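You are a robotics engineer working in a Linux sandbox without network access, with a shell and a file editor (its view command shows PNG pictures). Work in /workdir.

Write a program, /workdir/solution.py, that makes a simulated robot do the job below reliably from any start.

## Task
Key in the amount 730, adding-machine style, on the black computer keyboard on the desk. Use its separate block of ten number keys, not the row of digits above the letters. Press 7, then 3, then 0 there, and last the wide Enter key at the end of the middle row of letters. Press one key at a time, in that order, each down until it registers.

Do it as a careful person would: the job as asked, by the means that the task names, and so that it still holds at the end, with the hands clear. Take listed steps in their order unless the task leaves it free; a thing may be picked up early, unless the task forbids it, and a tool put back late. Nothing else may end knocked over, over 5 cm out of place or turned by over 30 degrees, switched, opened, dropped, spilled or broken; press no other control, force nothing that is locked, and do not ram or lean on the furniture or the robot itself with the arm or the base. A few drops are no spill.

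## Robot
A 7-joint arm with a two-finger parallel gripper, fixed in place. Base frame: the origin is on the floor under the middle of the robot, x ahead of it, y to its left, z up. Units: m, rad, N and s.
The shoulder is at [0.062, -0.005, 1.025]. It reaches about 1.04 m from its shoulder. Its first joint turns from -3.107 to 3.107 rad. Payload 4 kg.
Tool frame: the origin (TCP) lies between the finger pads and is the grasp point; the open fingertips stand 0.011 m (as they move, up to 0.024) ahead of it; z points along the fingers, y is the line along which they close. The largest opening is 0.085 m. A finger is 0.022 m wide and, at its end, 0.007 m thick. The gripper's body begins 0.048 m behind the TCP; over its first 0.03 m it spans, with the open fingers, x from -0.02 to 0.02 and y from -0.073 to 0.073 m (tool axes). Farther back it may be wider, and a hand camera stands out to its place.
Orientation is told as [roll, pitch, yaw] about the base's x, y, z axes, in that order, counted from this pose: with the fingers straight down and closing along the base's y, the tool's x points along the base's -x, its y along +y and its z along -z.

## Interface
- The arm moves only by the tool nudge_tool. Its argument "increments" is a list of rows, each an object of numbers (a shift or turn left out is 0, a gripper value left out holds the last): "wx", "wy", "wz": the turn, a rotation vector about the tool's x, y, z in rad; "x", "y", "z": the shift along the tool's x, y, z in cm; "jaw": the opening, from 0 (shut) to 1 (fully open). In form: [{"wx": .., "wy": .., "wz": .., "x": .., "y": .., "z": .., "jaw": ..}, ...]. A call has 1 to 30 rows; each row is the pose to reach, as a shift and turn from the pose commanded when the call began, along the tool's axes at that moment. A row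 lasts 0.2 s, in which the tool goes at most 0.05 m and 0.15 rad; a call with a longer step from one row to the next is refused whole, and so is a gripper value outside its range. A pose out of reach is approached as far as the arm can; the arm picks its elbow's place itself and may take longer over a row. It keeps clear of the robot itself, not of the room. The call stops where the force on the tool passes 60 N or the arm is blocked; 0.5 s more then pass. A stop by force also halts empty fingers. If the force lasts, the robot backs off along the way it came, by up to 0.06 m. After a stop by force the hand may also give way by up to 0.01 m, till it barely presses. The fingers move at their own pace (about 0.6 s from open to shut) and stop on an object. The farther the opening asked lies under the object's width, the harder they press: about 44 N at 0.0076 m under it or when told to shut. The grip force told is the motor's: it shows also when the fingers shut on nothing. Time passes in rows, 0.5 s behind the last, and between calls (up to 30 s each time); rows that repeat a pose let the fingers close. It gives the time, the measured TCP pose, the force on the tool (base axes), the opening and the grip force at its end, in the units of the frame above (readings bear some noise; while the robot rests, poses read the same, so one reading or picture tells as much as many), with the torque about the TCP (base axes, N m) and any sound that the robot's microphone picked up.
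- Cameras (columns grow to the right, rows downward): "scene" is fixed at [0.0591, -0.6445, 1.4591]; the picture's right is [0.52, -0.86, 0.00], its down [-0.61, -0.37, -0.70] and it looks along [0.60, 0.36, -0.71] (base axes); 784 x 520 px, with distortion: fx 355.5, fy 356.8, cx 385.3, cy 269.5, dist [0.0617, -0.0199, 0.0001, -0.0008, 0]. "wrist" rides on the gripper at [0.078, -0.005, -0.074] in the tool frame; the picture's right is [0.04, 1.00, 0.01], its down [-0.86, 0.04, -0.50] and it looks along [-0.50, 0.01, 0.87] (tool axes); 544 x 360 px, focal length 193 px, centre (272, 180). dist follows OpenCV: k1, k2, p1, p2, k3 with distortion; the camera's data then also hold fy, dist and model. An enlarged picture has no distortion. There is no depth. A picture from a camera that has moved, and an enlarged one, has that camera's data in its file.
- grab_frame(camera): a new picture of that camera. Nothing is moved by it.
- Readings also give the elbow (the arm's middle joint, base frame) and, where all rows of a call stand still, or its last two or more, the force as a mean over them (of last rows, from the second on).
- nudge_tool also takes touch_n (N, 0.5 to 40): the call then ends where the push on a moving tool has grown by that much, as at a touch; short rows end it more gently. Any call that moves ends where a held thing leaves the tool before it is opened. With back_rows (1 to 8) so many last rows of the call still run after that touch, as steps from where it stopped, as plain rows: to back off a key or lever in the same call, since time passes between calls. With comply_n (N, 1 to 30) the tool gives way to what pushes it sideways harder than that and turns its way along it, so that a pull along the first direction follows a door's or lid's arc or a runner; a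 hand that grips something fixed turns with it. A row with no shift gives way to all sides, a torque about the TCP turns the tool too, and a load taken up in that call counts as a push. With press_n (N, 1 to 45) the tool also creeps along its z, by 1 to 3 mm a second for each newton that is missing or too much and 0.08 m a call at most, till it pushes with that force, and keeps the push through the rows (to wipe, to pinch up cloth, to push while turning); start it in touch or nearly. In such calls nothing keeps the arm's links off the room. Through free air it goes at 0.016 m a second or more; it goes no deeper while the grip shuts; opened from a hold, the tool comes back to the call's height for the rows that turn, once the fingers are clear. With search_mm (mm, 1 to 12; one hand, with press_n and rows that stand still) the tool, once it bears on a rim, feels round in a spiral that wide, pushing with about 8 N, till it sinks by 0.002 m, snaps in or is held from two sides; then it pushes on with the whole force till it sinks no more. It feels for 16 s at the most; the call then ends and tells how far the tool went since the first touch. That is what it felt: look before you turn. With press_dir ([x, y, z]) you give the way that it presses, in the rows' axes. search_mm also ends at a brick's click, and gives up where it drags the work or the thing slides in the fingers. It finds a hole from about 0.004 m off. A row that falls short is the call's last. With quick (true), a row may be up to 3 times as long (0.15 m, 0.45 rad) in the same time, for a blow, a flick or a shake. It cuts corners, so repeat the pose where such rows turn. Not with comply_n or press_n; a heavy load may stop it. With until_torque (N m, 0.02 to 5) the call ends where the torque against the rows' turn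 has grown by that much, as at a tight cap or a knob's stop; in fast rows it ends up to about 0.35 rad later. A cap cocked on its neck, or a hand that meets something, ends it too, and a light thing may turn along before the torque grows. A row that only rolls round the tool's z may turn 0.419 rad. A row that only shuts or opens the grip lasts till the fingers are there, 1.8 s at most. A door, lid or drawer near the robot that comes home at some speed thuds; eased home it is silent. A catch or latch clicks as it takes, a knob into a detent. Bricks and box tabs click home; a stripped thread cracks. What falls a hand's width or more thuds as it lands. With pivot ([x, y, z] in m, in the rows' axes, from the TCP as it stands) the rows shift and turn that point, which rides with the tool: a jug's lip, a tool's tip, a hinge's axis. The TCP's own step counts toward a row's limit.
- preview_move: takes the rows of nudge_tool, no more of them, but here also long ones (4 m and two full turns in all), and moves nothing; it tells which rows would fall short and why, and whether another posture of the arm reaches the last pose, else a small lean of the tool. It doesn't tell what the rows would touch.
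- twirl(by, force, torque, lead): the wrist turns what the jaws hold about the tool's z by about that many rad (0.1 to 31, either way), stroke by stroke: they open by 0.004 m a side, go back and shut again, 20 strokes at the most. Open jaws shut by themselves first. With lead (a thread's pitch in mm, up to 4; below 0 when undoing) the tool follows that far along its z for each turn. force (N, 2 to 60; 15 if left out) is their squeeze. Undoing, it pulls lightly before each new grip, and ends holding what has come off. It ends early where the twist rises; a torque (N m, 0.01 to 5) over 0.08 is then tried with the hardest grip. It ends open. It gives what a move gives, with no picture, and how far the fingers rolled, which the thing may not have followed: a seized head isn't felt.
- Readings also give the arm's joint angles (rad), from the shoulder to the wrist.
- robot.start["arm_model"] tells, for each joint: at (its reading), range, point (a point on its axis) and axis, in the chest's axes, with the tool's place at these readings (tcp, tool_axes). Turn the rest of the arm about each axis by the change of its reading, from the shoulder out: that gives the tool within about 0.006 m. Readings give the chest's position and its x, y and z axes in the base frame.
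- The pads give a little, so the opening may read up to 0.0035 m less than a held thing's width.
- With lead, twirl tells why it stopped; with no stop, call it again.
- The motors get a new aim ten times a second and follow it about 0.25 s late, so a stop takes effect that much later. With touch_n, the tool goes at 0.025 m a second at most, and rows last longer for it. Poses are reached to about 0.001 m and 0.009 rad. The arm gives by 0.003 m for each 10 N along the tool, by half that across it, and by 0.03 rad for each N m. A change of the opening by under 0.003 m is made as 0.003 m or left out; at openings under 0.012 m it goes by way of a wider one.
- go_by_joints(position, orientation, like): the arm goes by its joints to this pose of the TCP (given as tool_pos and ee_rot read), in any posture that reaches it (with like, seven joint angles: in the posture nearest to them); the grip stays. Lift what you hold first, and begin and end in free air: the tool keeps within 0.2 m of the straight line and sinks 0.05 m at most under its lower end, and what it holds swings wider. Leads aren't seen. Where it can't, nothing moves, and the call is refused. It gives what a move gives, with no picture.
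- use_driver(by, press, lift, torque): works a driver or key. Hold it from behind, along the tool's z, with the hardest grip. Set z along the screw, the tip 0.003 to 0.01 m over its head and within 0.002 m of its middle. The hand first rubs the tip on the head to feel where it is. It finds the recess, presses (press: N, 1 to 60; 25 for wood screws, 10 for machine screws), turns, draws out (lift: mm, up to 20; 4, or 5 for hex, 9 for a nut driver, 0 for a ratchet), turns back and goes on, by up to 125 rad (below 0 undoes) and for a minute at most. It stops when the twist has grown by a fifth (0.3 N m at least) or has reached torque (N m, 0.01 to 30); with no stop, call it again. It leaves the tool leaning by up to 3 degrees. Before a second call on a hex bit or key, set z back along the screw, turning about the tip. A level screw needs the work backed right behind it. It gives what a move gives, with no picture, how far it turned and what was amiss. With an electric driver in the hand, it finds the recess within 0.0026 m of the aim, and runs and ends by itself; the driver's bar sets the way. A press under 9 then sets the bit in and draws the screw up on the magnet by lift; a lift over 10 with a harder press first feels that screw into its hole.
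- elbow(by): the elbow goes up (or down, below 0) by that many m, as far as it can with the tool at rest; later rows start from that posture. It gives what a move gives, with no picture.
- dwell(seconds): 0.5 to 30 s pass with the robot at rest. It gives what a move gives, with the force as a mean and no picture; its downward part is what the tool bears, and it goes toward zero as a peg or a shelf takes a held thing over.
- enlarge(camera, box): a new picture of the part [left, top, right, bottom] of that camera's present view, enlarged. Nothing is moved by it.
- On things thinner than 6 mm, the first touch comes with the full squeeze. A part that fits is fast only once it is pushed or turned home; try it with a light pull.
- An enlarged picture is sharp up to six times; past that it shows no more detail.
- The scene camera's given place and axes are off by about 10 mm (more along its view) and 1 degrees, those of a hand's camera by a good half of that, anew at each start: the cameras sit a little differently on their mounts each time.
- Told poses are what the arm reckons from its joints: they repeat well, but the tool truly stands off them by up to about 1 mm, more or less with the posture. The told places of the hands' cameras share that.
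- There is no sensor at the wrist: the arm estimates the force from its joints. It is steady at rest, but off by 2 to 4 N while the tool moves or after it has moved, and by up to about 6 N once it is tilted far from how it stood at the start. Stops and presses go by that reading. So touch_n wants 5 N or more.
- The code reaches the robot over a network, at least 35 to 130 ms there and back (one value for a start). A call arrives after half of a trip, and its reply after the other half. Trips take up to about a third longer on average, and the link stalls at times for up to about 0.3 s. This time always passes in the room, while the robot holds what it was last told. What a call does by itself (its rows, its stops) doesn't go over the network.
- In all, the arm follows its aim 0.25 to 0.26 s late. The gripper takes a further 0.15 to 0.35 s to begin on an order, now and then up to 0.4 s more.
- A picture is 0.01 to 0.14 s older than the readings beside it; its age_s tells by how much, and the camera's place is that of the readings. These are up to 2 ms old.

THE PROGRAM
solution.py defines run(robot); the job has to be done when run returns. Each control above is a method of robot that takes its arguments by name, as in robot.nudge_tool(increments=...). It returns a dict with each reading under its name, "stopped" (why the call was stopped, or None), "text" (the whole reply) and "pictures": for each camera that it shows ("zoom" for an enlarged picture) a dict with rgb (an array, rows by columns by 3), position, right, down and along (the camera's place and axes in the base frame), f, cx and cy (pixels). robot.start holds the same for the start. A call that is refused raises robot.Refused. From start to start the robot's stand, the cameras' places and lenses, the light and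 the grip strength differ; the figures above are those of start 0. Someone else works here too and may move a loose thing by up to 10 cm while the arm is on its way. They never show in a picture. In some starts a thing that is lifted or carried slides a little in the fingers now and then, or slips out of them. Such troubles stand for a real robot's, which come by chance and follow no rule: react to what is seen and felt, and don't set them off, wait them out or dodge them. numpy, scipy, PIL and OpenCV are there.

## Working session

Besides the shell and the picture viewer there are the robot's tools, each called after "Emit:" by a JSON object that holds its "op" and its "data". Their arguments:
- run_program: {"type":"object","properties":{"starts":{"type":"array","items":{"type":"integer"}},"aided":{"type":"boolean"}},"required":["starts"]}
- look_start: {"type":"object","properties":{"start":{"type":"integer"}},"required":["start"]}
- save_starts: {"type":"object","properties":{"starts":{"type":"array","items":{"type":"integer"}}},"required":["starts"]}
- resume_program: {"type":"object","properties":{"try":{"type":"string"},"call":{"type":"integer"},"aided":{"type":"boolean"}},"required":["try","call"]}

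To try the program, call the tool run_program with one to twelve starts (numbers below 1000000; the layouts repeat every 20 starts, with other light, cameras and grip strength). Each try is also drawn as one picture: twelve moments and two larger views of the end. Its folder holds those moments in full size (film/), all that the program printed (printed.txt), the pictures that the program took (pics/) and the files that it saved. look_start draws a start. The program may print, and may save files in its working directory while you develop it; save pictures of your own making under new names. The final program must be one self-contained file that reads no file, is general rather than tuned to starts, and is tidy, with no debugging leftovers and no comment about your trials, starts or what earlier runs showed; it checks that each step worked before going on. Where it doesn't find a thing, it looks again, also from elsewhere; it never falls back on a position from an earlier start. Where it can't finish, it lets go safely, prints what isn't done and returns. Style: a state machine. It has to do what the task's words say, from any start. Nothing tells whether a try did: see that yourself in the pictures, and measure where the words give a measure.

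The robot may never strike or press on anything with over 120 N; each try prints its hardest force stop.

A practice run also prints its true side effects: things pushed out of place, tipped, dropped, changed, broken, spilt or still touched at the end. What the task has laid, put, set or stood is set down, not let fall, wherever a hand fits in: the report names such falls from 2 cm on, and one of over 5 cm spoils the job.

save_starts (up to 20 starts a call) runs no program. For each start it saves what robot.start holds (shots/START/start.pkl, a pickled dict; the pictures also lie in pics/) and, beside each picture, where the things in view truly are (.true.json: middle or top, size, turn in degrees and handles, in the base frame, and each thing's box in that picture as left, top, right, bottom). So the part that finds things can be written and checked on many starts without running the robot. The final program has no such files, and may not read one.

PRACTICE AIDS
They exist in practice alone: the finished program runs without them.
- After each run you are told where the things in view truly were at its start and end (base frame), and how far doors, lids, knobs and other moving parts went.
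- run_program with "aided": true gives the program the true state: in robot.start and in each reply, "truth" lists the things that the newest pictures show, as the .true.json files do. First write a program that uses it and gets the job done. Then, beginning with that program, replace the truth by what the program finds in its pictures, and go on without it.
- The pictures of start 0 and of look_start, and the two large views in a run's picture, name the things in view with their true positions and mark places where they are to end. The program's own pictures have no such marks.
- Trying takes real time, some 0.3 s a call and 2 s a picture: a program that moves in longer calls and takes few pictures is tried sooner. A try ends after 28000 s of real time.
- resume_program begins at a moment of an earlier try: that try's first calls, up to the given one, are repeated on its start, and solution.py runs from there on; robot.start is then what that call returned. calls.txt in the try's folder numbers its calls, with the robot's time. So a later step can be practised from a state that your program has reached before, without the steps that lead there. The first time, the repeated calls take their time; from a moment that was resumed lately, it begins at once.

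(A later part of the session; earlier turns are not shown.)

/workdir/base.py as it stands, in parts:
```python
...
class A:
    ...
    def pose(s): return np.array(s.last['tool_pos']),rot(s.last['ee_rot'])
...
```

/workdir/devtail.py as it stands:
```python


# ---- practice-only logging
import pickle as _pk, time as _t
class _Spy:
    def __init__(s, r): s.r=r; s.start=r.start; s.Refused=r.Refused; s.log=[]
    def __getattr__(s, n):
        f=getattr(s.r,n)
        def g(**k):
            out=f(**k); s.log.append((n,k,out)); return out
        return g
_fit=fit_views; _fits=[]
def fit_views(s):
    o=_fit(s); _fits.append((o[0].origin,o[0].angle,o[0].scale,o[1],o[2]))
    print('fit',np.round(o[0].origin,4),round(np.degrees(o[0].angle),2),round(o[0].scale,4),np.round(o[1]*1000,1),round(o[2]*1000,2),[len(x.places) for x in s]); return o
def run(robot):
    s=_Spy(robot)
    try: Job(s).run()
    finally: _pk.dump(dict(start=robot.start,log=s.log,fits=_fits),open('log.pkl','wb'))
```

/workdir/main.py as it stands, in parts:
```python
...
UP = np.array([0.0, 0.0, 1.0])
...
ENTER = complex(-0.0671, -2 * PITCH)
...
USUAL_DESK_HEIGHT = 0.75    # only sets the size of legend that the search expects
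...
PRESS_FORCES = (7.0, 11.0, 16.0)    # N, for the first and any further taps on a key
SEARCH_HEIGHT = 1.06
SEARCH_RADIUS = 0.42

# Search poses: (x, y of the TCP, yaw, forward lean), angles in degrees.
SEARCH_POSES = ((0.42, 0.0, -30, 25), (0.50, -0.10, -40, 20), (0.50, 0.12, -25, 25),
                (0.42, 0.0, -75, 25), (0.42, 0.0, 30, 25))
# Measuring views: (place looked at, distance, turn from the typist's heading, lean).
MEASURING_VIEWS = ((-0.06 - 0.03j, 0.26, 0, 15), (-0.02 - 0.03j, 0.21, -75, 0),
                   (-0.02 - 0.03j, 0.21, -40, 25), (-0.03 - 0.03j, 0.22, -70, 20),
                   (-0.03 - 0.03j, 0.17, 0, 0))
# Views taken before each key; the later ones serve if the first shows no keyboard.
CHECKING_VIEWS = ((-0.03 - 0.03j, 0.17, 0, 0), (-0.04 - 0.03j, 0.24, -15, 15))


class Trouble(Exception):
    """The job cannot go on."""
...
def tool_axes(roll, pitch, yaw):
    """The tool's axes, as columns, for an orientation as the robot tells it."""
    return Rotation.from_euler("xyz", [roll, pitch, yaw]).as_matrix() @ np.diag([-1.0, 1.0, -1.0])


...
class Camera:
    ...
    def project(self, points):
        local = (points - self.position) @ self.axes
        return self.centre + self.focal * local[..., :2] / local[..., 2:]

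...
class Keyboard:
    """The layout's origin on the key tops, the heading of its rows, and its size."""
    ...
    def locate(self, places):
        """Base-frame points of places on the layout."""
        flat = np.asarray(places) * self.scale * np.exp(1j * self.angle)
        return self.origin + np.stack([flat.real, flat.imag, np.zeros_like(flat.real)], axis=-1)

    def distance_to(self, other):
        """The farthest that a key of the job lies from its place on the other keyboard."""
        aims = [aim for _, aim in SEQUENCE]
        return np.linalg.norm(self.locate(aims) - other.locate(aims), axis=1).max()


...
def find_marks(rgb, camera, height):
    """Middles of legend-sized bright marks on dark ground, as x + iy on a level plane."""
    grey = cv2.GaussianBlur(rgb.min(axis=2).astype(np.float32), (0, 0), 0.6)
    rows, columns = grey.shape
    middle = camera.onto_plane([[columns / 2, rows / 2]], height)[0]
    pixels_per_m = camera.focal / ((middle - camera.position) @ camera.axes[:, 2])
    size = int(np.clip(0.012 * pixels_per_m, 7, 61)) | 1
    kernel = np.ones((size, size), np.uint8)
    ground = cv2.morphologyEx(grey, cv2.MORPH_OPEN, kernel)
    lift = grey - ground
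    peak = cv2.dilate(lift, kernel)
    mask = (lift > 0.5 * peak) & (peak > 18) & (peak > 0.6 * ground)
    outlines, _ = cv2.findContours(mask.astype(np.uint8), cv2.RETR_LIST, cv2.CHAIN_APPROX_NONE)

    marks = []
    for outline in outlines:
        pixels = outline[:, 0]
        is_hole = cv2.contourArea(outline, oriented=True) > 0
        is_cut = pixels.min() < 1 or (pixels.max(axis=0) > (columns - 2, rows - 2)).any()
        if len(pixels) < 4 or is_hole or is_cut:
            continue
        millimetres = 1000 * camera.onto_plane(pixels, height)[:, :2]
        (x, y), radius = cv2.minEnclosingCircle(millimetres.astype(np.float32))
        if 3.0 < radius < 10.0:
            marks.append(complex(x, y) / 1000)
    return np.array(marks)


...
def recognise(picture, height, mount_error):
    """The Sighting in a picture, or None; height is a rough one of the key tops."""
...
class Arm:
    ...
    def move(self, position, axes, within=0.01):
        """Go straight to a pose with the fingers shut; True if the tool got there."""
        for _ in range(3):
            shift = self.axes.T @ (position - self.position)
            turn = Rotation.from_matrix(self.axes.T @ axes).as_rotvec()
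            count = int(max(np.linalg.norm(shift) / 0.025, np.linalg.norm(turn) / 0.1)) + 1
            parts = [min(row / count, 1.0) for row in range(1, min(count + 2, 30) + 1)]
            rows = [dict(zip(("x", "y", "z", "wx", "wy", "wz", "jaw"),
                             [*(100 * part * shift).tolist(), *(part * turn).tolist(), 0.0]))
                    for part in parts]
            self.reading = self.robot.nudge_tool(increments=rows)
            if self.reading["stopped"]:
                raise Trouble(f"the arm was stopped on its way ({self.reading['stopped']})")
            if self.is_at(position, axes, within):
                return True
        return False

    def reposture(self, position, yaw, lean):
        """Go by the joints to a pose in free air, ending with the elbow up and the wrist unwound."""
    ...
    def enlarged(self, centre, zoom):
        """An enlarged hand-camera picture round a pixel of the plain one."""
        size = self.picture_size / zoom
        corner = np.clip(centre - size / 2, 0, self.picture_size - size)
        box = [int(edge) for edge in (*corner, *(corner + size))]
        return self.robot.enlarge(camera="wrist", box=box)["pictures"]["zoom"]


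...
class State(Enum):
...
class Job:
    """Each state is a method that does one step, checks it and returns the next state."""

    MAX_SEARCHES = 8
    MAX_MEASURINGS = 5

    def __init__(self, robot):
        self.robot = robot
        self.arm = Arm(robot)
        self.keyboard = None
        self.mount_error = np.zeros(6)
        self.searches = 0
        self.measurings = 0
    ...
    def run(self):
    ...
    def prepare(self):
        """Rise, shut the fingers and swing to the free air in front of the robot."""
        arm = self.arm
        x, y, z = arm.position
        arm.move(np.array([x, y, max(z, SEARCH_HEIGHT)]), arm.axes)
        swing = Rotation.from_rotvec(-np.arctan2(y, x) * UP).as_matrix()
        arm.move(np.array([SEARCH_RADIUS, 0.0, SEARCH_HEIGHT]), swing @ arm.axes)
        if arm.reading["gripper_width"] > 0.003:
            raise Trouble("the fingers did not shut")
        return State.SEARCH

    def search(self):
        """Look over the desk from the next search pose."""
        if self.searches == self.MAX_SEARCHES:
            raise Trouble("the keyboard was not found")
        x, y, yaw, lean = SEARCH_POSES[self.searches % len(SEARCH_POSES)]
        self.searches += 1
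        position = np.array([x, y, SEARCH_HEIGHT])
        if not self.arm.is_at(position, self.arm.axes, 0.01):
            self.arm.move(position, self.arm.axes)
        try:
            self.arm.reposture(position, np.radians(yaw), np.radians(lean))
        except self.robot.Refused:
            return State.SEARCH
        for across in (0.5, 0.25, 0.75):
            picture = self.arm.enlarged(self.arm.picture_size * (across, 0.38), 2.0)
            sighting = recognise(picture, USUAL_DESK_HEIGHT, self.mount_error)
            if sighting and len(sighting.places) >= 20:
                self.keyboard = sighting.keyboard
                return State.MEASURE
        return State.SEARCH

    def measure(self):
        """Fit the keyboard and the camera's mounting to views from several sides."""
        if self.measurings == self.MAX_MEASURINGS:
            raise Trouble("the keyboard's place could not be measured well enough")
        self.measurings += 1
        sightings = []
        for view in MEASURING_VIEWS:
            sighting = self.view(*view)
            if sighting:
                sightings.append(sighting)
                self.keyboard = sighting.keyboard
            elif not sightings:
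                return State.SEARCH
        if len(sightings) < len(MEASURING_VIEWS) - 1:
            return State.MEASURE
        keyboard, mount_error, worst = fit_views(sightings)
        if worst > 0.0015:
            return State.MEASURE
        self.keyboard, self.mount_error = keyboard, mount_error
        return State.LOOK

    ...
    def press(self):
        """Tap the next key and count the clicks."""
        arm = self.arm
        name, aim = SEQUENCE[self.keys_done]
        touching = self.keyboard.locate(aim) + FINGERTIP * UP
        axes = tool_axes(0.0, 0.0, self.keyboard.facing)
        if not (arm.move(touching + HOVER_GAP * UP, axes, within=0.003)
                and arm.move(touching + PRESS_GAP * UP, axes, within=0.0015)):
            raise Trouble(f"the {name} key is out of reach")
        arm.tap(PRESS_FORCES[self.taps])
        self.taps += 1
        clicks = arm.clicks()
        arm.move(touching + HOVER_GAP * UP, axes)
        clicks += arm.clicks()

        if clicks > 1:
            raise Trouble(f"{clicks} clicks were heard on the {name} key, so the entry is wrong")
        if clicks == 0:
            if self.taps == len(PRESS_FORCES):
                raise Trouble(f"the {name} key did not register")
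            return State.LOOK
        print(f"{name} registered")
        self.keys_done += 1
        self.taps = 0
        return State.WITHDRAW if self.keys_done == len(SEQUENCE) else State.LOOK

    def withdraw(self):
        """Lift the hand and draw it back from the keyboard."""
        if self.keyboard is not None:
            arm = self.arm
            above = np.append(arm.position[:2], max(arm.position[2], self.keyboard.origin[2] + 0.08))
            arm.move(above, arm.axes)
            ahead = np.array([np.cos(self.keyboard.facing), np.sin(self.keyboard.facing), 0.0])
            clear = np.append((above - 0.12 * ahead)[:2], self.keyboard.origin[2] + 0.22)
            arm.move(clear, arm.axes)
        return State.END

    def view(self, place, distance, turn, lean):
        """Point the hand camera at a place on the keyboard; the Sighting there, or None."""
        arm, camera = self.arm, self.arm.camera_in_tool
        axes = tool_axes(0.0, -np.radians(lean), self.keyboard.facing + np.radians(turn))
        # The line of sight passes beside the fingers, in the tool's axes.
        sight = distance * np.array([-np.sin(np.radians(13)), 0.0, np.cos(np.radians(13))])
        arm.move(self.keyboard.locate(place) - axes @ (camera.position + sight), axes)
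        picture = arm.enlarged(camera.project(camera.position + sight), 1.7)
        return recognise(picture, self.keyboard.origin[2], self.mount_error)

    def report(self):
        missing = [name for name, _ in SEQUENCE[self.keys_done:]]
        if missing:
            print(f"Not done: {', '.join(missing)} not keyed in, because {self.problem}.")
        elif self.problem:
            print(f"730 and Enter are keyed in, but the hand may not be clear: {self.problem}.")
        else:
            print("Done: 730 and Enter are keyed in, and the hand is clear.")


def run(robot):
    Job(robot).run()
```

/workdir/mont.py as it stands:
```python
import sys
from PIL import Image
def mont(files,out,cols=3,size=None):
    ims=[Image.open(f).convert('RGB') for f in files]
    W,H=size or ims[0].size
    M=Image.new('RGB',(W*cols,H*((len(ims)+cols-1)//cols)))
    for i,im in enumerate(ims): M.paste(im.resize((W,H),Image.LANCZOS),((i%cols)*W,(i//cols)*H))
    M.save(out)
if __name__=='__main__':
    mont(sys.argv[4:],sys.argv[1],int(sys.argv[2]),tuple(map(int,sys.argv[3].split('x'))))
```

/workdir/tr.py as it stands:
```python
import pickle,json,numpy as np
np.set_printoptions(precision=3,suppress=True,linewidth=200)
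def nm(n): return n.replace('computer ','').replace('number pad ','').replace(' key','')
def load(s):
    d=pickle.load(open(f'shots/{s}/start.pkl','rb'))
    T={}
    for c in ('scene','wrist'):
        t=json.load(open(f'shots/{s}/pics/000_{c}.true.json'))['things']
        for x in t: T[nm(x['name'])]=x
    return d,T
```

View /workdir/runs/007_start11/film.png

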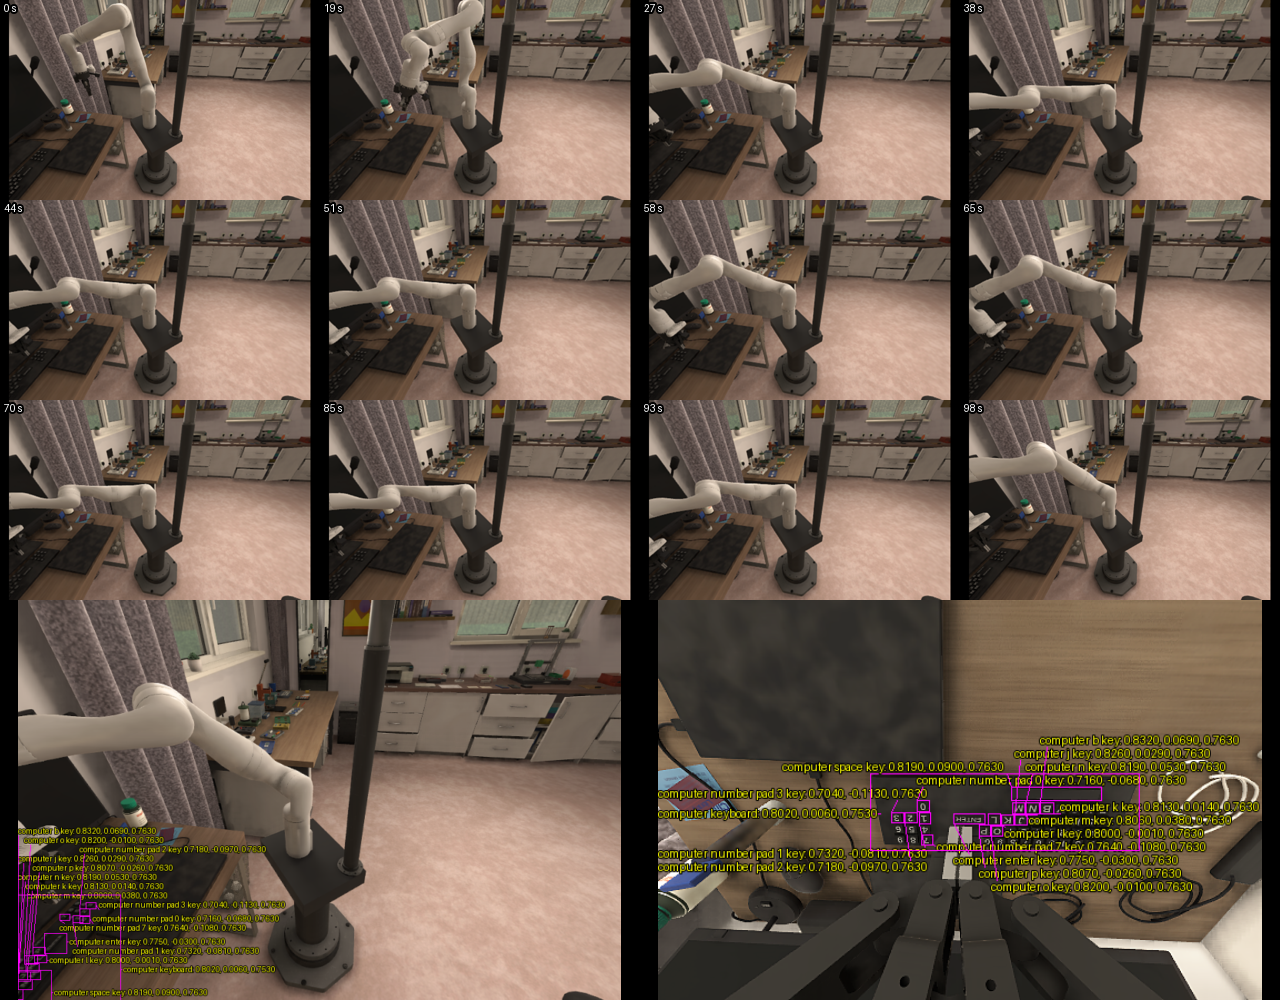

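```bash
cd /workdir; cat > ev.py <<'E'
import sys,pickle,glob,re,numpy as np
from tr import load
from main import tool_axes
M={'7':0,'3':41.8-41.8j,'0':-62.7j,'enter':-67.1-41.8j}
def truth(s):
    d,T=load(s%20)
    if '7' not in T:
        d,T=load(s%20+20)
    a=np.array(list(M.values())); b=np.array([complex(*T[k]['centre'][:2])*1000 for k in M])
    r=np.vdot(a-a.mean(),b-b.mean()); r/=abs(r)
    return r,b.mean()-r*a.mean(),T['7']['centre'][2]+0.003
def ev(run,verbose=False):
    s=int(run.rstrip('/').split('start')[1]); L=pickle.load(open(run+'/log.pkl','rb'))
    r,o,z=truth(s); out=[]; keys=list(M); i=0; fmax=0
    aim={'7':-2+4j,'3':2-4j,'0':-4j,'enter':3-2j}
    prev=None
    for n,k,rep in L['log']:
        if verbose and 'tool_pos' in rep: print(n,len(k.get('increments',[])),rep['clock'],rep['tool_pos'],rep['ee_rot'],rep['joint angles'],rep['force'],[l for l in rep['text'].split('\n') if not re.match('clock|tool_pos|ee_rot|force|mean|ft_|grip|grasp|joint|elbow|chest',l)])
        if 'force' in rep: fmax=max(fmax,np.linalg.norm(rep['force']))
        if 'touch_n' in k:
            p=prev['tool_pos']; e=(complex(p[0],p[1])*1000-o)/r-M[keys[i]]-aim[keys[i]]
            row=re.search(r'touch in row (\d+)',rep['text'])
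            out.append('%s(%+.1f,%+.1f r%s %s)'%(keys[i],e.real,e.imag,row and row.group(1),rep.get('heard')))
            if rep.get('heard'): i+=1
        if 'tool_pos' in rep: prev=rep
    f=L['fits'][-1] if L['fits'] else None
    print(s,' '.join(out),'dz %.1f rms %.2f'%((f[0][2]-z)*1000,f[4]*1000) if f else '','fits',len(L['fits']),'calls',len(L['log']),'F %.1f'%fmax)
if __name__=='__main__':
    v='-v' in sys.argv
    for r in sys.argv[1:]:
        if r!='-v': ev(r,v)
E
python3 ev.py runs/007_*; python3 ev.py -v runs/007_start11 | cut -c1-260; python3 mont.py pics/a.png 3 544x360 $(ls runs/007_start11/pics/*zoom.png | head -9)
```

```text
0 7(-0.0,+1.0 r20 click) 3(+0.4,+0.1 r19 click) 0(+0.2,+1.2 r19 click) enter(-1.1,-0.5 r19 click) dz -0.1 rms 0.55 fits 1 calls 40 F 2.7
1 7(-0.4,-0.5 r18 click) 3(+0.6,+0.9 r19 click) 0(+0.1,+0.1 r20 click) enter(-0.6,-0.9 r21 click) dz 0.3 rms 0.53 fits 1 calls 42 F 2.1
11 7(-0.2,+0.5 r22 click) 3(+0.0,+0.3 r20 click) 0(+0.4,+0.1 r21 click) enter(-0.5,-0.2 r20 click) dz 0.1 rms 0.54 fits 1 calls 52 F 3.3
nudge_tool 4 1.4 [0.3744, -0.2514, 1.0603] [0.0, 0.002, 0.0] [-0.447, 0.227, 0.295, 1.559, -0.066, 1.367, -2.393] [-1.1, -1.1, -0.7] []
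nudge_tool 13 4.6 [0.4197, -0.0001, 1.0593] [-0.001, -0.003, 0.592] [-0.01, 0.126, -0.007, 1.681, 0.0, 1.332, -2.545] [-0.5, -2.1, 0.8] []
go_by_joints 0 19.0 [0.4197, 0.0002, 1.0603] [0.0, -0.433, -0.522] [0.22, -0.099, -0.028, 2.0, 0.363, 0.951, 2.203] [-1.9, -0.7, 0.9] []
nudge_tool 17 23.1 [0.7523, -0.0328, 0.9444] [-0.004, -0.265, -0.707] [0.031, 0.869, 0.003, 0.871, 0.19, 1.211, 2.354] [-3.2, 0.3, 0.7] []
nudge_tool 16 27.0 [0.7296, -0.1012, 0.8944] [-0.004, 0.002, -2.026] [-0.106, 1.047, 0.176, 0.625, -0.155, 1.48, 1.325] [-1.2, -1.5, 1.0] []
nudge_tool 10 29.8 [0.7453, -0.0524, 0.8967] [0.005, -0.442, -1.409] [0.204, 1.028, 0.278, 0.768, 0.208, 1.318, 1.623] [-1.2, -1.2, 0.4] []
nudge_tool 8 31.9 [0.7541, -0.0495, 0.9025] [0.009, -0.371, -1.768] [0.091, 1.319, 0.305, 0.045, 0.073, 1.855, 1.391] [0.2, -1.4, 0.2] ['out of reach, approached as far as the arm can: row 5 (row 5: joint 4 at its end (1 is at the shoulder); short by 0.004 m a
nudge_tool 4 33.0 [0.7535, -0.05, 0.9021] [0.014, -0.372, -1.787] [0.086, 1.328, 0.305, 0.023, 0.072, 1.869, 1.375] [0.2, -0.9, 0.2] ['out of reach, approached as far as the arm can: row 1 (row 1: joint 4 at its end (1 is at the shoulder); short by 0.004 m and
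nudge_tool 4 34.0 [0.7527, -0.0496, 0.9022] [0.014, -0.372, -1.796] [0.087, 1.328, 0.305, 0.023, 0.072, 1.873, 1.367] [-0.2, -0.1, 0.6] ['out of reach, approached as far as the arm can: row 1 (row 1: joint 4 at its end (1 is at the shoulder); short by 0.004 m 
nudge_tool 14 37.2 [0.7845, -0.0907, 0.8605] [-0.019, -0.063, -0.897] [-0.099, 1.354, 0.093, 0.038, -0.033, 1.717, 2.356] [-1.0, 0.2, 0.7] ['out of reach, approached as far as the arm can: row 11 (row 11: joint 4 at its end (1 is at the shoulder); short by 0.0
nudge_tool 4 38.4 [0.7846, -0.0923, 0.8586] [-0.009, -0.047, -0.85] [-0.112, 1.365, 0.082, 0.023, -0.044, 1.726, 2.41] [-1.7, -1.1, 1.1] ['out of reach, approached as far as the arm can: row 1 (row 1: joint 4 at its end (1 is at the shoulder); short by 0.005 m
nudge_tool 4 39.8 [0.7847, -0.0927, 0.8571] [-0.002, -0.043, -0.812] [-0.113, 1.342, 0.077, 0.079, -0.045, 1.689, 2.454] [-0.6, 0.4, 0.9] ['out of reach, approached as far as the arm can: row 1 (row 1: joint 4 at its end (1 is at the shoulder); short by 0.004 
nudge_tool 4 40.7 [0.7852, -0.0941, 0.8572] [-0.002, -0.044, -0.796] [-0.115, 1.347, 0.086, 0.066, -0.056, 1.695, 2.471] [-1.7, -2.2, 0.5] ['out of reach, approached as far as the arm can: row 1 (row 1: joint 4 at its end (1 is at the shoulder); short by 0.005
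nudge_tool 4 41.6 [0.7842, -0.0945, 0.8559] [-0.002, -0.038, -0.778] [-0.12, 1.368, 0.084, 0.023, -0.059, 1.723, 2.491] [-1.5, -0.2, 1.1] ['out of reach, approached as far as the arm can: row 1 (row 1: joint 4 at its end (1 is at the shoulder); short by 0.004 
nudge_tool 3 42.7 [0.7841, -0.0948, 0.8552] [0.004, -0.031, -0.763] [-0.124, 1.356, 0.079, 0.051, -0.061, 1.707, 2.508] [-1.8, -0.9, 0.3] ['out of reach, approached as far as the arm can: row 1 (row 1: joint 4 at its end (1 is at the shoulder); short by 0.009 
nudge_tool 4 44.2 [0.7684, -0.1093, 0.8237] [-0.002, -0.004, -0.691] [-0.143, 1.274, 0.065, 0.342, -0.059, 1.525, 2.616] [-0.5, -1.3, 1.1] []
nudge_tool 3 45.4 [0.7684, -0.1094, 0.8013] [0.004, 0.002, -0.691] [-0.148, 1.288, 0.058, 0.382, -0.061, 1.473, 2.62] [-2.0, -0.5, 1.9] []
nudge_tool 28 51.4 [0.7685, -0.1092, 0.8211] [0.004, 0.002, -0.691] [-0.148, 1.276, 0.054, 0.346, -0.056, 1.52, 2.616] [-1.0, -0.2, 0.4] ['a touch in row 22; it went on from row 27', 'heard: click']
nudge_tool 3 52.6 [0.768, -0.1099, 0.8234] [-0.005, 0.0, -0.7] [-0.147, 1.279, 0.059, 0.33, -0.052, 1.536, 2.606] [-0.6, -0.8, 0.6] []
nudge_tool 4 53.8 [0.779, -0.1038, 0.8397] [0.004, -0.007, -0.691] [-0.143, 1.384, 0.12, 0.035, -0.119, 1.717, 2.597] [-1.1, -0.7, 1.2] ['out of reach, approached as far as the arm can: row 2 (row 2: joint 4 at its end (1 is at the shoulder); short by 0.021 m 
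nudge_tool 3 54.8 [0.7789, -0.1035, 0.8407] [0.004, -0.005, -0.693] [-0.143, 1.388, 0.12, 0.023, -0.12, 1.726, 2.595] [-0.1, -2.0, 1.5] ['out of reach, approached as far as the arm can: row 1 (row 1: joint 4 at its end (1 is at the shoulder); short by 0.018 m 
nudge_tool 3 55.9 [0.78, -0.1023, 0.8433] [0.005, -0.009, -0.693] [-0.141, 1.384, 0.122, 0.023, -0.12, 1.724, 2.594] [-0.4, -2.1, 0.5] ['out of reach, approached as far as the arm can: row 1 (row 1: joint 4 at its end (1 is at the shoulder); short by 0.017 m a
nudge_tool 6 58.2 [0.7, -0.1124, 0.8243] [0.0, 0.0, -0.696] [-0.136, 1.011, 0.103, 0.934, -0.093, 1.201, 2.67] [-1.6, -0.3, 0.7] []
nudge_tool 3 59.4 [0.7005, -0.1122, 0.7998] [0.0, 0.0, -0.696] [-0.138, 1.038, 0.096, 0.953, -0.091, 1.152, 2.669] [-0.1, -0.6, 0.8] []
nudge_tool 28 64.8 [0.6996, -0.1129, 0.8214] [0.0, 0.0, -0.696] [-0.143, 1.014, 0.087, 0.937, -0.079, 1.194, 2.662] [-0.4, -0.8, 0.0] ['a touch in row 20; it went on from row 27', 'heard: click']
nudge_tool 3 66.0 [0.7008, -0.1117, 0.8236] [0.0, 0.0, -0.696] [-0.141, 1.012, 0.087, 0.93, -0.079, 1.201, 2.66] [-0.3, 0.3, 0.0] []
nudge_tool 6 68.1 [0.7784, -0.1013, 0.8501] [0.002, -0.01, -0.688] [-0.134, 1.365, 0.335, 0.038, -0.33, 1.731, 2.601] [-2.6, -0.2, 1.0] ['out of reach, approached as far as the arm can: row 4 (row 4: joint 4 at its end (1 is at the shoulder); short by 0.014 m 
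nudge_tool 3 69.3 [0.7795, -0.1002, 0.8514] [0.003, -0.012, -0.688] [-0.134, 1.37, 0.335, 0.023, -0.33, 1.737, 2.595] [-2.0, -1.0, 0.0] ['out of reach, approached as far as the arm can: row 1 (row 1: joint 4 at its end (1 is at the shoulder); short by 0.013 m 
nudge_tool 3 70.5 [0.7797, -0.0997, 0.8511] [0.004, -0.012, -0.69] [-0.134, 1.37, 0.335, 0.023, -0.33, 1.737, 2.595] [-2.6, -0.8, -0.4] ['out of reach, approached as far as the arm can: row 1 (row 1: joint 4 at its end (1 is at the shoulder); short by 0.012 m 
nudge_tool 6 72.7 [0.7123, -0.0652, 0.8242] [0.003, -0.002, -0.697] [0.021, 1.033, 0.326, 0.909, -0.298, 1.234, 2.697] [-2.2, -0.7, 0.0] []
nudge_tool 3 73.9 [0.7125, -0.0655, 0.8009] [0.003, -0.002, -0.697] [0.017, 1.059, 0.316, 0.93, -0.298, 1.187, 2.7] [-1.8, -1.4, 2.2] []
nudge_tool 28 79.7 [0.7123, -0.0654, 0.8209] [0.003, -0.002, -0.697] [0.012, 1.035, 0.304, 0.913, -0.279, 1.223, 2.69] [-1.5, -0.7, 0.6] ['a touch in row 21; it went on from row 27', 'heard: click']
nudge_tool 3 80.8 [0.7124, -0.0654, 0.8241] [0.002, 0.007, -0.688] [0.007, 1.038, 0.3, 0.894, -0.278, 1.246, 2.695] [-1.5, -0.9, 1.6] []
nudge_tool 6 82.7 [0.7785, -0.0941, 0.8498] [-0.002, -0.009, -0.693] [-0.124, 1.367, 0.316, 0.038, -0.305, 1.733, 2.585] [-1.9, -0.8, 0.8] ['out of reach, approached as far as the arm can: row 4 (row 4: joint 4 at its end (1 is at the shoulder); short by 0.016
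nudge_tool 3 83.7 [0.7784, -0.0939, 0.8495] [-0.002, -0.009, -0.693] [-0.122, 1.367, 0.314, 0.038, -0.305, 1.733, 2.585] [-1.8, -0.8, 0.8] ['out of reach, approached as far as the arm can: row 1 (row 1: joint 4 at its end (1 is at the shoulder); short by 0.014
nudge_tool 3 84.7 [0.7789, -0.0945, 0.8504] [0.0, -0.011, -0.693] [-0.126, 1.368, 0.314, 0.031, -0.307, 1.735, 2.585] [-1.2, 0.1, 2.0] ['out of reach, approached as far as the arm can: row 1 (row 1: joint 4 at its end (1 is at the shoulder); short by 0.015 m a
nudge_tool 5 86.5 [0.7715, -0.0303, 0.8242] [0.0, 0.002, -0.693] [0.007, 1.248, 0.302, 0.405, -0.288, 1.506, 2.559] [-1.2, -0.6, 0.3] []
nudge_tool 3 87.7 [0.7717, -0.0305, 0.8008] [0.0, 0.004, -0.693] [0.01, 1.265, 0.297, 0.445, -0.286, 1.454, 2.566] [-0.4, -0.2, 0.4] []
nudge_tool 28 93.3 [0.7716, -0.0303, 0.8208] [0.0, 0.002, -0.693] [0.005, 1.25, 0.288, 0.412, -0.274, 1.497, 2.557] [-1.1, -0.6, 0.8] ['a touch in row 20; it went on from row 27', 'heard: click']
nudge_tool 3 94.5 [0.7714, -0.0305, 0.8242] [0.0, 0.002, -0.693] [0.005, 1.248, 0.288, 0.403, -0.274, 1.506, 2.557] [-1.4, -0.2, -0.5] []
nudge_tool 3 95.7 [0.7707, -0.0307, 0.8466] [0.004, -0.003, -0.693] [0.003, 1.222, 0.284, 0.393, -0.269, 1.538, 2.555] [-1.4, -0.2, 0.3] []
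nudge_tool 10 98.3 [0.6797, 0.0466, 0.9857] [0.004, -0.003, -0.693] [0.187, 0.819, 0.309, 0.824, -0.225, 1.52, 2.487] [-0.4, -1.4, 0.3] []
11 7(-0.2,+0.5 r22 click) 3(+0.0,+0.3 r20 click) 0(+0.4,+0.1 r21 click) enter(-0.5,-0.2 r20 click) dz 0.1 rms 0.54 fits 1 calls 52 F 3.3
```

View /workdir/pics/a.png

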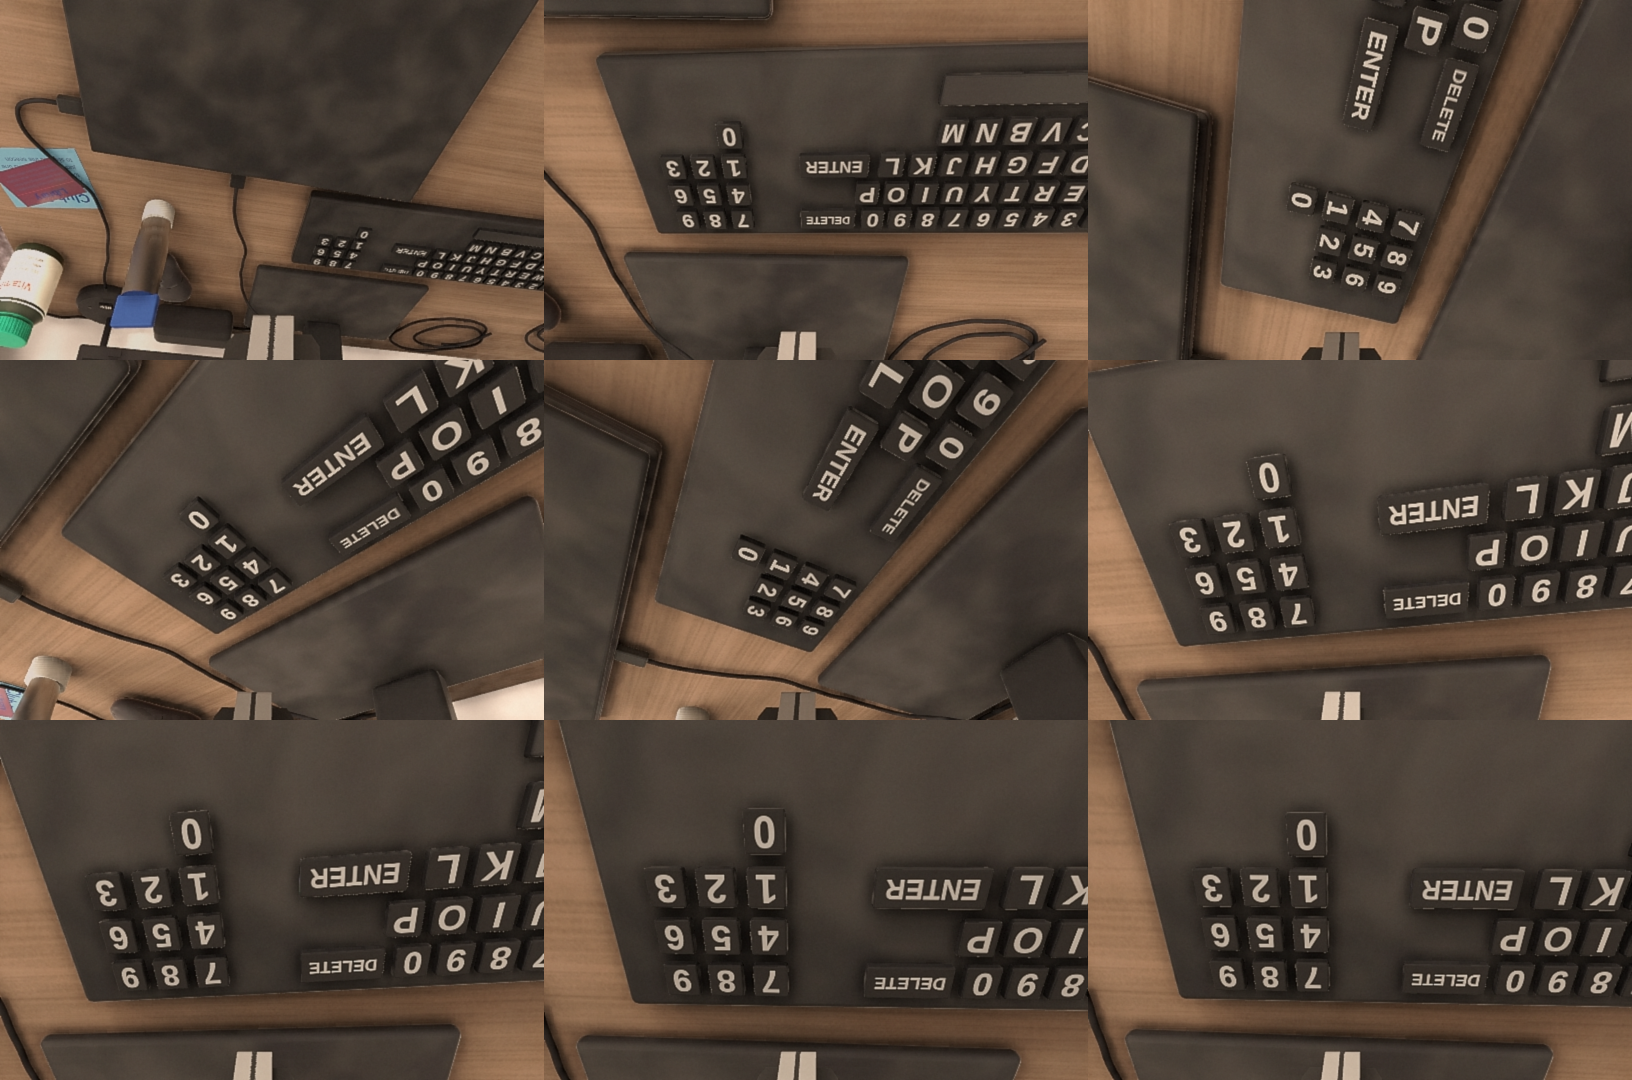

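```bash
cd /workdir; python3 - <<'E'
import re
s=open('main.py').read()
def rep(a,b):
    global s
    assert s.count(a)==1,a
    s=s.replace(a,b)
rep('''SEARCH_HEIGHT = 1.06
SEARCH_RADIUS = 0.42

# Search poses: (x, y of the TCP, yaw, forward lean), angles in degrees.
SEARCH_POSES = ((0.42, 0.0, -30, 25), (0.50, -0.10, -40, 20), (0.50, 0.12, -25, 25),
                (0.42, 0.0, -75, 25), (0.42, 0.0, 30, 25))
# Measuring views: (place looked at, distance, turn from the typist's heading, lean).
MEASURING_VIEWS = ((-0.06 - 0.03j, 0.26, 0, 15), (-0.02 - 0.03j, 0.21, -75, 0),
                   (-0.02 - 0.03j, 0.21, -40, 25), (-0.03 - 0.03j, 0.22, -70, 20),
                   (-0.03 - 0.03j, 0.17, 0, 0))
# Views taken before each key; the later ones serve if the first shows no keyboard.
CHECKING_VIEWS = ((-0.03 - 0.03j, 0.17, 0, 0), (-0.04 - 0.03j, 0.24, -15, 15))
''','''HOME = np.array([0.42, 0.0, 1.06])  # free air in front of the robot

# Search poses: (shift ahead and to the left of HOME, yaw, lean). Angles are in
# degrees; a lean draws the wrist back, so that the camera looks farther out.
SEARCH_POSES = ((0.0, 0.0, -30, 25), (0.08, -0.10, -40, 20), (0.08, 0.12, -25, 25),
                (0.0, 0.0, -75, 25), (0.0, 0.0, 30, 25))
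# Views of the keyboard: (place looked at, distance, turn from the typist's heading, lean).
MEASURING_VIEWS = ((-0.06 - 0.03j, 0.26, 0, 15), (-0.03 - 0.03j, 0.22, 0, 30),
                   (-0.02 - 0.03j, 0.22, -70, 28), (-0.02 - 0.03j, 0.22, -80, 4),
                   (-0.02 - 0.03j, 0.20, -40, 6), (-0.02 - 0.03j, 0.18, 0, 10))
CHECKING_VIEWS = ((-0.02 - 0.03j, 0.18, 0, 10), (-0.04 - 0.03j, 0.24, -15, 18))
''')
rep('''        arm.move(np.array([x, y, max(z, SEARCH_HEIGHT)]), arm.axes)
''','''        arm.move(np.array([x, y, max(z, HOME[2])]), arm.axes)
''')
rep('''arm.move(np.array([SEARCH_RADIUS, 0.0, SEARCH_HEIGHT]), swing @ arm.axes)''','''arm.move(HOME, swing @ arm.axes)''')
a=s.index('    def search(self):'); b=s.index('    def measure(self):')
s=s[:a]+'''    def search(self):
        """Look over the desk from the next search pose."""
        if self.searches == self.MAX_SEARCHES:
            raise Trouble("the keyboard was not found")
        arm = self.arm
        ahead, left, yaw, lean = SEARCH_POSES[self.searches % len(SEARCH_POSES)]
        self.searches += 1
        position = HOME + (ahead, left, 0.0)
        arm.move(position, arm.axes)
        try:
            arm.reposture(position, np.radians(yaw), np.radians(lean))
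        except self.robot.Refused:
            return State.SEARCH
        for across in (0.5, 0.75, 0.25):
            picture = arm.enlarged(arm.picture_size * (across, 0.38), 2.0)
            sighting = recognise(picture, USUAL_DESK_HEIGHT, self.mount_error)
            if sighting and len(sighting.places) >= 20:
                self.keyboard = sighting.keyboard
                # Set the wrist so that it can turn to every view without unwinding.
                arm.reposture(position, self.keyboard.facing - np.radians(10), np.radians(15))
                return State.MEASURE
        return State.SEARCH

'''+s[b:]
rep('''                raise Trouble(f"the {name} key did not register")
            return State.LOOK
''','''                raise Trouble(f"the {name} key did not register")
            return State.MEASURE
''')
rep("MAX_MEASURINGS = 5","MAX_MEASURINGS = 8")
rep("MAX_SEARCHES = 8","MAX_SEARCHES = 10")
a=s.index('    def withdraw(self):'); b=s.index('    def report(self):')
s=s[:a]+'''    def withdraw(self):
        """Lift the hand off the keyboard and draw it back."""
        if self.keyboard is not None:
            self.arm.move(self.arm.position + 0.015 * UP, self.arm.axes)
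            if not self.arm.move(HOME, self.arm.axes, within=0.05):
                raise Trouble("the arm did not get back")
        return State.END

    def view(self, place, distance, turn, lean):
        """Point the hand camera at a place on the keyboard; the Sighting there, or None."""
        camera = self.arm.camera_in_tool
        axes = tool_axes(0.0, -np.radians(lean), self.keyboard.facing)
        axes = axes @ Rotation.from_euler("z", -turn, degrees=True).as_matrix()
        target = camera.position + distance * LINE_OF_SIGHT
        self.arm.move(self.keyboard.locate(place) - axes @ target, axes)
        picture = self.arm.enlarged(camera.project(target), 1.7)
        return recognise(picture, self.keyboard.origin[2], self.mount_error)

'''+s[b:]
rep('''HOME = np.array''','''LINE_OF_SIGHT = np.array([-0.225, 0.0, 0.974])  # tool axes; it passes well beside the fingers
HOME = np.array''')
rep('''        for _ in range(3):
            shift =''','''        for _ in range(3):
            shift =''')
open('main.py','w').write(s)
E
python3 - <<'E'
import sys; sys.path.insert(0,'/workdir')
import os; os.chdir('/workdir')
from main import *
import ev,pickle,glob
# reach of each view over layouts
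rows=[]
for s in range(20):
    try: r,o,z=ev.truth(s)
    except Exception as e: print('no truth',s); continue
    kb=Keyboard(np.array([o.real/1000,o.imag/1000,z]),np.angle(r)); out=[]
    for place,distance,turn,lean in MEASURING_VIEWS+CHECKING_VIEWS[1:]:
        axes = tool_axes(0.0, -np.radians(lean), kb.facing)@Rotation.from_euler("z", -turn, degrees=True).as_matrix()
        p=kb.locate(place)-axes@(np.array([.085,0,-.075])+distance*LINE_OF_SIGHT)
        out.append((np.linalg.norm(p-0.3095*axes[:,2]-[0.062,0,1.025]),(p+0.024*axes[:,2])[2]-z))
    out.append((np.linalg.norm(kb.locate(ENTER)+UP*(0.3095+0.023+0.05)-[0.062,0,1.025]),0))
    rows.append(out)
rows=np.array(rows); print(rows[:,:,0].max(0).round(3), rows[:,:,1].min(0).round(3))
# degraded pictures
rng=np.random.default_rng(0)
pics=[]
for run in glob.glob('runs/007_*'):
    L=pickle.load(open(run+'/log.pkl','rb'))
    pics+=[(run,i,rep['pictures']['zoom']) for i,(n,k,rep) in enumerate([x for x in L['log'] if x[0]=='enlarge'])]
for blur,gain,noise in ((0,1,0),(1.2,1,3),(1.8,1,3),(1,0.4,5),(1,1.8,8),(0,1,12)):
    res=[]
    for run,i,p in pics:
        q=dict(p); im=p['rgb'].astype(np.float32)
        if blur: im=cv2.GaussianBlur(im,(0,0),blur)
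        q['rgb']=np.clip(im*gain+rng.normal(0,noise+1e-9,im.shape),0,255).astype(np.uint8)
        a=recognise(p,0.76,np.zeros(6)); b=recognise(q,0.76,np.zeros(6))
        res.append('-' if b is None else '%d%s'%(len(b.places),'!' if a and b.keyboard.distance_to(a.keyboard)>0.004 else ''))
    print(blur,gain,noise,' '.join(res))
E
```

```text
no truth 6
[0.677 0.573 0.538 0.682 0.691 0.69  0.641 0.724] [0.156 0.118 0.107 0.115 0.098 0.083 0.137 0.   ]
0 1 0 46 42 15 19 17 21 22 22 22 22 46 44 12 19 15 22 23 23 23 23 39 36 12 17 15 18 18 17 18 18
1.2 1 3 39 42 15 19 17 20 22 22 22 22 46 43 12 19 15 22 23 23 23 23 39 36 12 17 15 18 18 17 18 18
1.8 1 3 - 42 15 19 17 20 22 22 22 22 45 43 12 - 15 22 22 23 23 23 39 36 12 17 15 18 18 17 18 18
1 0.4 5 44 42 15 19 17 20 22 22 22 22 46 43 12 19 15 22 23 23 23 23 39 36 12 17 15 18 18 17 18 18
1 1.8 8 44 42 15 19 17 20 22 22 22 22 46 43 12 19 15 22 23 23 23 23 39 36 12 17 15 18 18 17 18 18
0 1 12 46 42 15 19 17 - 22 - - - 46 44 12 19 15 22 23 23 23 23 39 36 - - - - - - - -
```

Emit:
{"op": "save_starts", "data": {"starts": [26]}}

```text
shots/26: start.pkl, pics/000_scene.true.json, pics/000_wrist.true.json
```

```bash
cd /workdir; python3 - <<'E'
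s=open('main.py').read()
a="    mask = (lift > 0.5 * peak) & (peak > 18) & (peak > 0.6 * ground)\n"
assert a in s
s=s.replace(a,"    grain = np.median(lift)\n    mask = (lift > 0.5 * peak) & (peak > 15 + 2.5 * grain) & (peak > 0.6 * ground)\n")
open('main.py','w').write(s)
E
cat > degr.py <<'E'
from main import *
import pickle,glob,sys
rng=np.random.default_rng(0)
pics=[]
for run in sys.argv[1:]:
    L=pickle.load(open(run+'/log.pkl','rb'))
    pics+=[(run,i,rep['pictures']['zoom']) for i,(n,k,rep) in enumerate([x for x in L['log'] if x[0]=='enlarge'])]
base=[recognise(p,0.76,np.zeros(6)) for _,_,p in pics]
for blur,gain,noise in ((0,1,0),(1.2,1,3),(1.8,1,3),(1,0.4,5),(1,1.8,8),(0,1,12),(1,0.6,12)):
    miss=[];bad=0
    for (run,i,p),a in zip(pics,base):
        q=dict(p); im=p['rgb'].astype(np.float32)
        if blur: im=cv2.GaussianBlur(im,(0,0),blur)
        q['rgb']=np.clip(im*gain+rng.normal(0,noise+1e-9,im.shape),0,255).astype(np.uint8)
        b=recognise(q,0.76,np.zeros(6))
        if b is None: miss.append(i)
        elif a and b.keyboard.distance_to(a.keyboard)>0.005: bad+=1
    print(blur,gain,noise,'of',len(pics),'missed views',miss,'off',bad)
E
python3 degr.py runs/007_*; cat main.py devtail.py > solution.py
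```

```text
0 1 0 of 30 missed views [] off 0
1.2 1 3 of 30 missed views [] off 0
1.8 1 3 of 30 missed views [0] off 0
1 0.4 5 of 30 missed views [] off 0
1 1.8 8 of 30 missed views [] off 0
0 1 12 of 30 missed views [] off 0
1 0.6 12 of 30 missed views [] off 0
```

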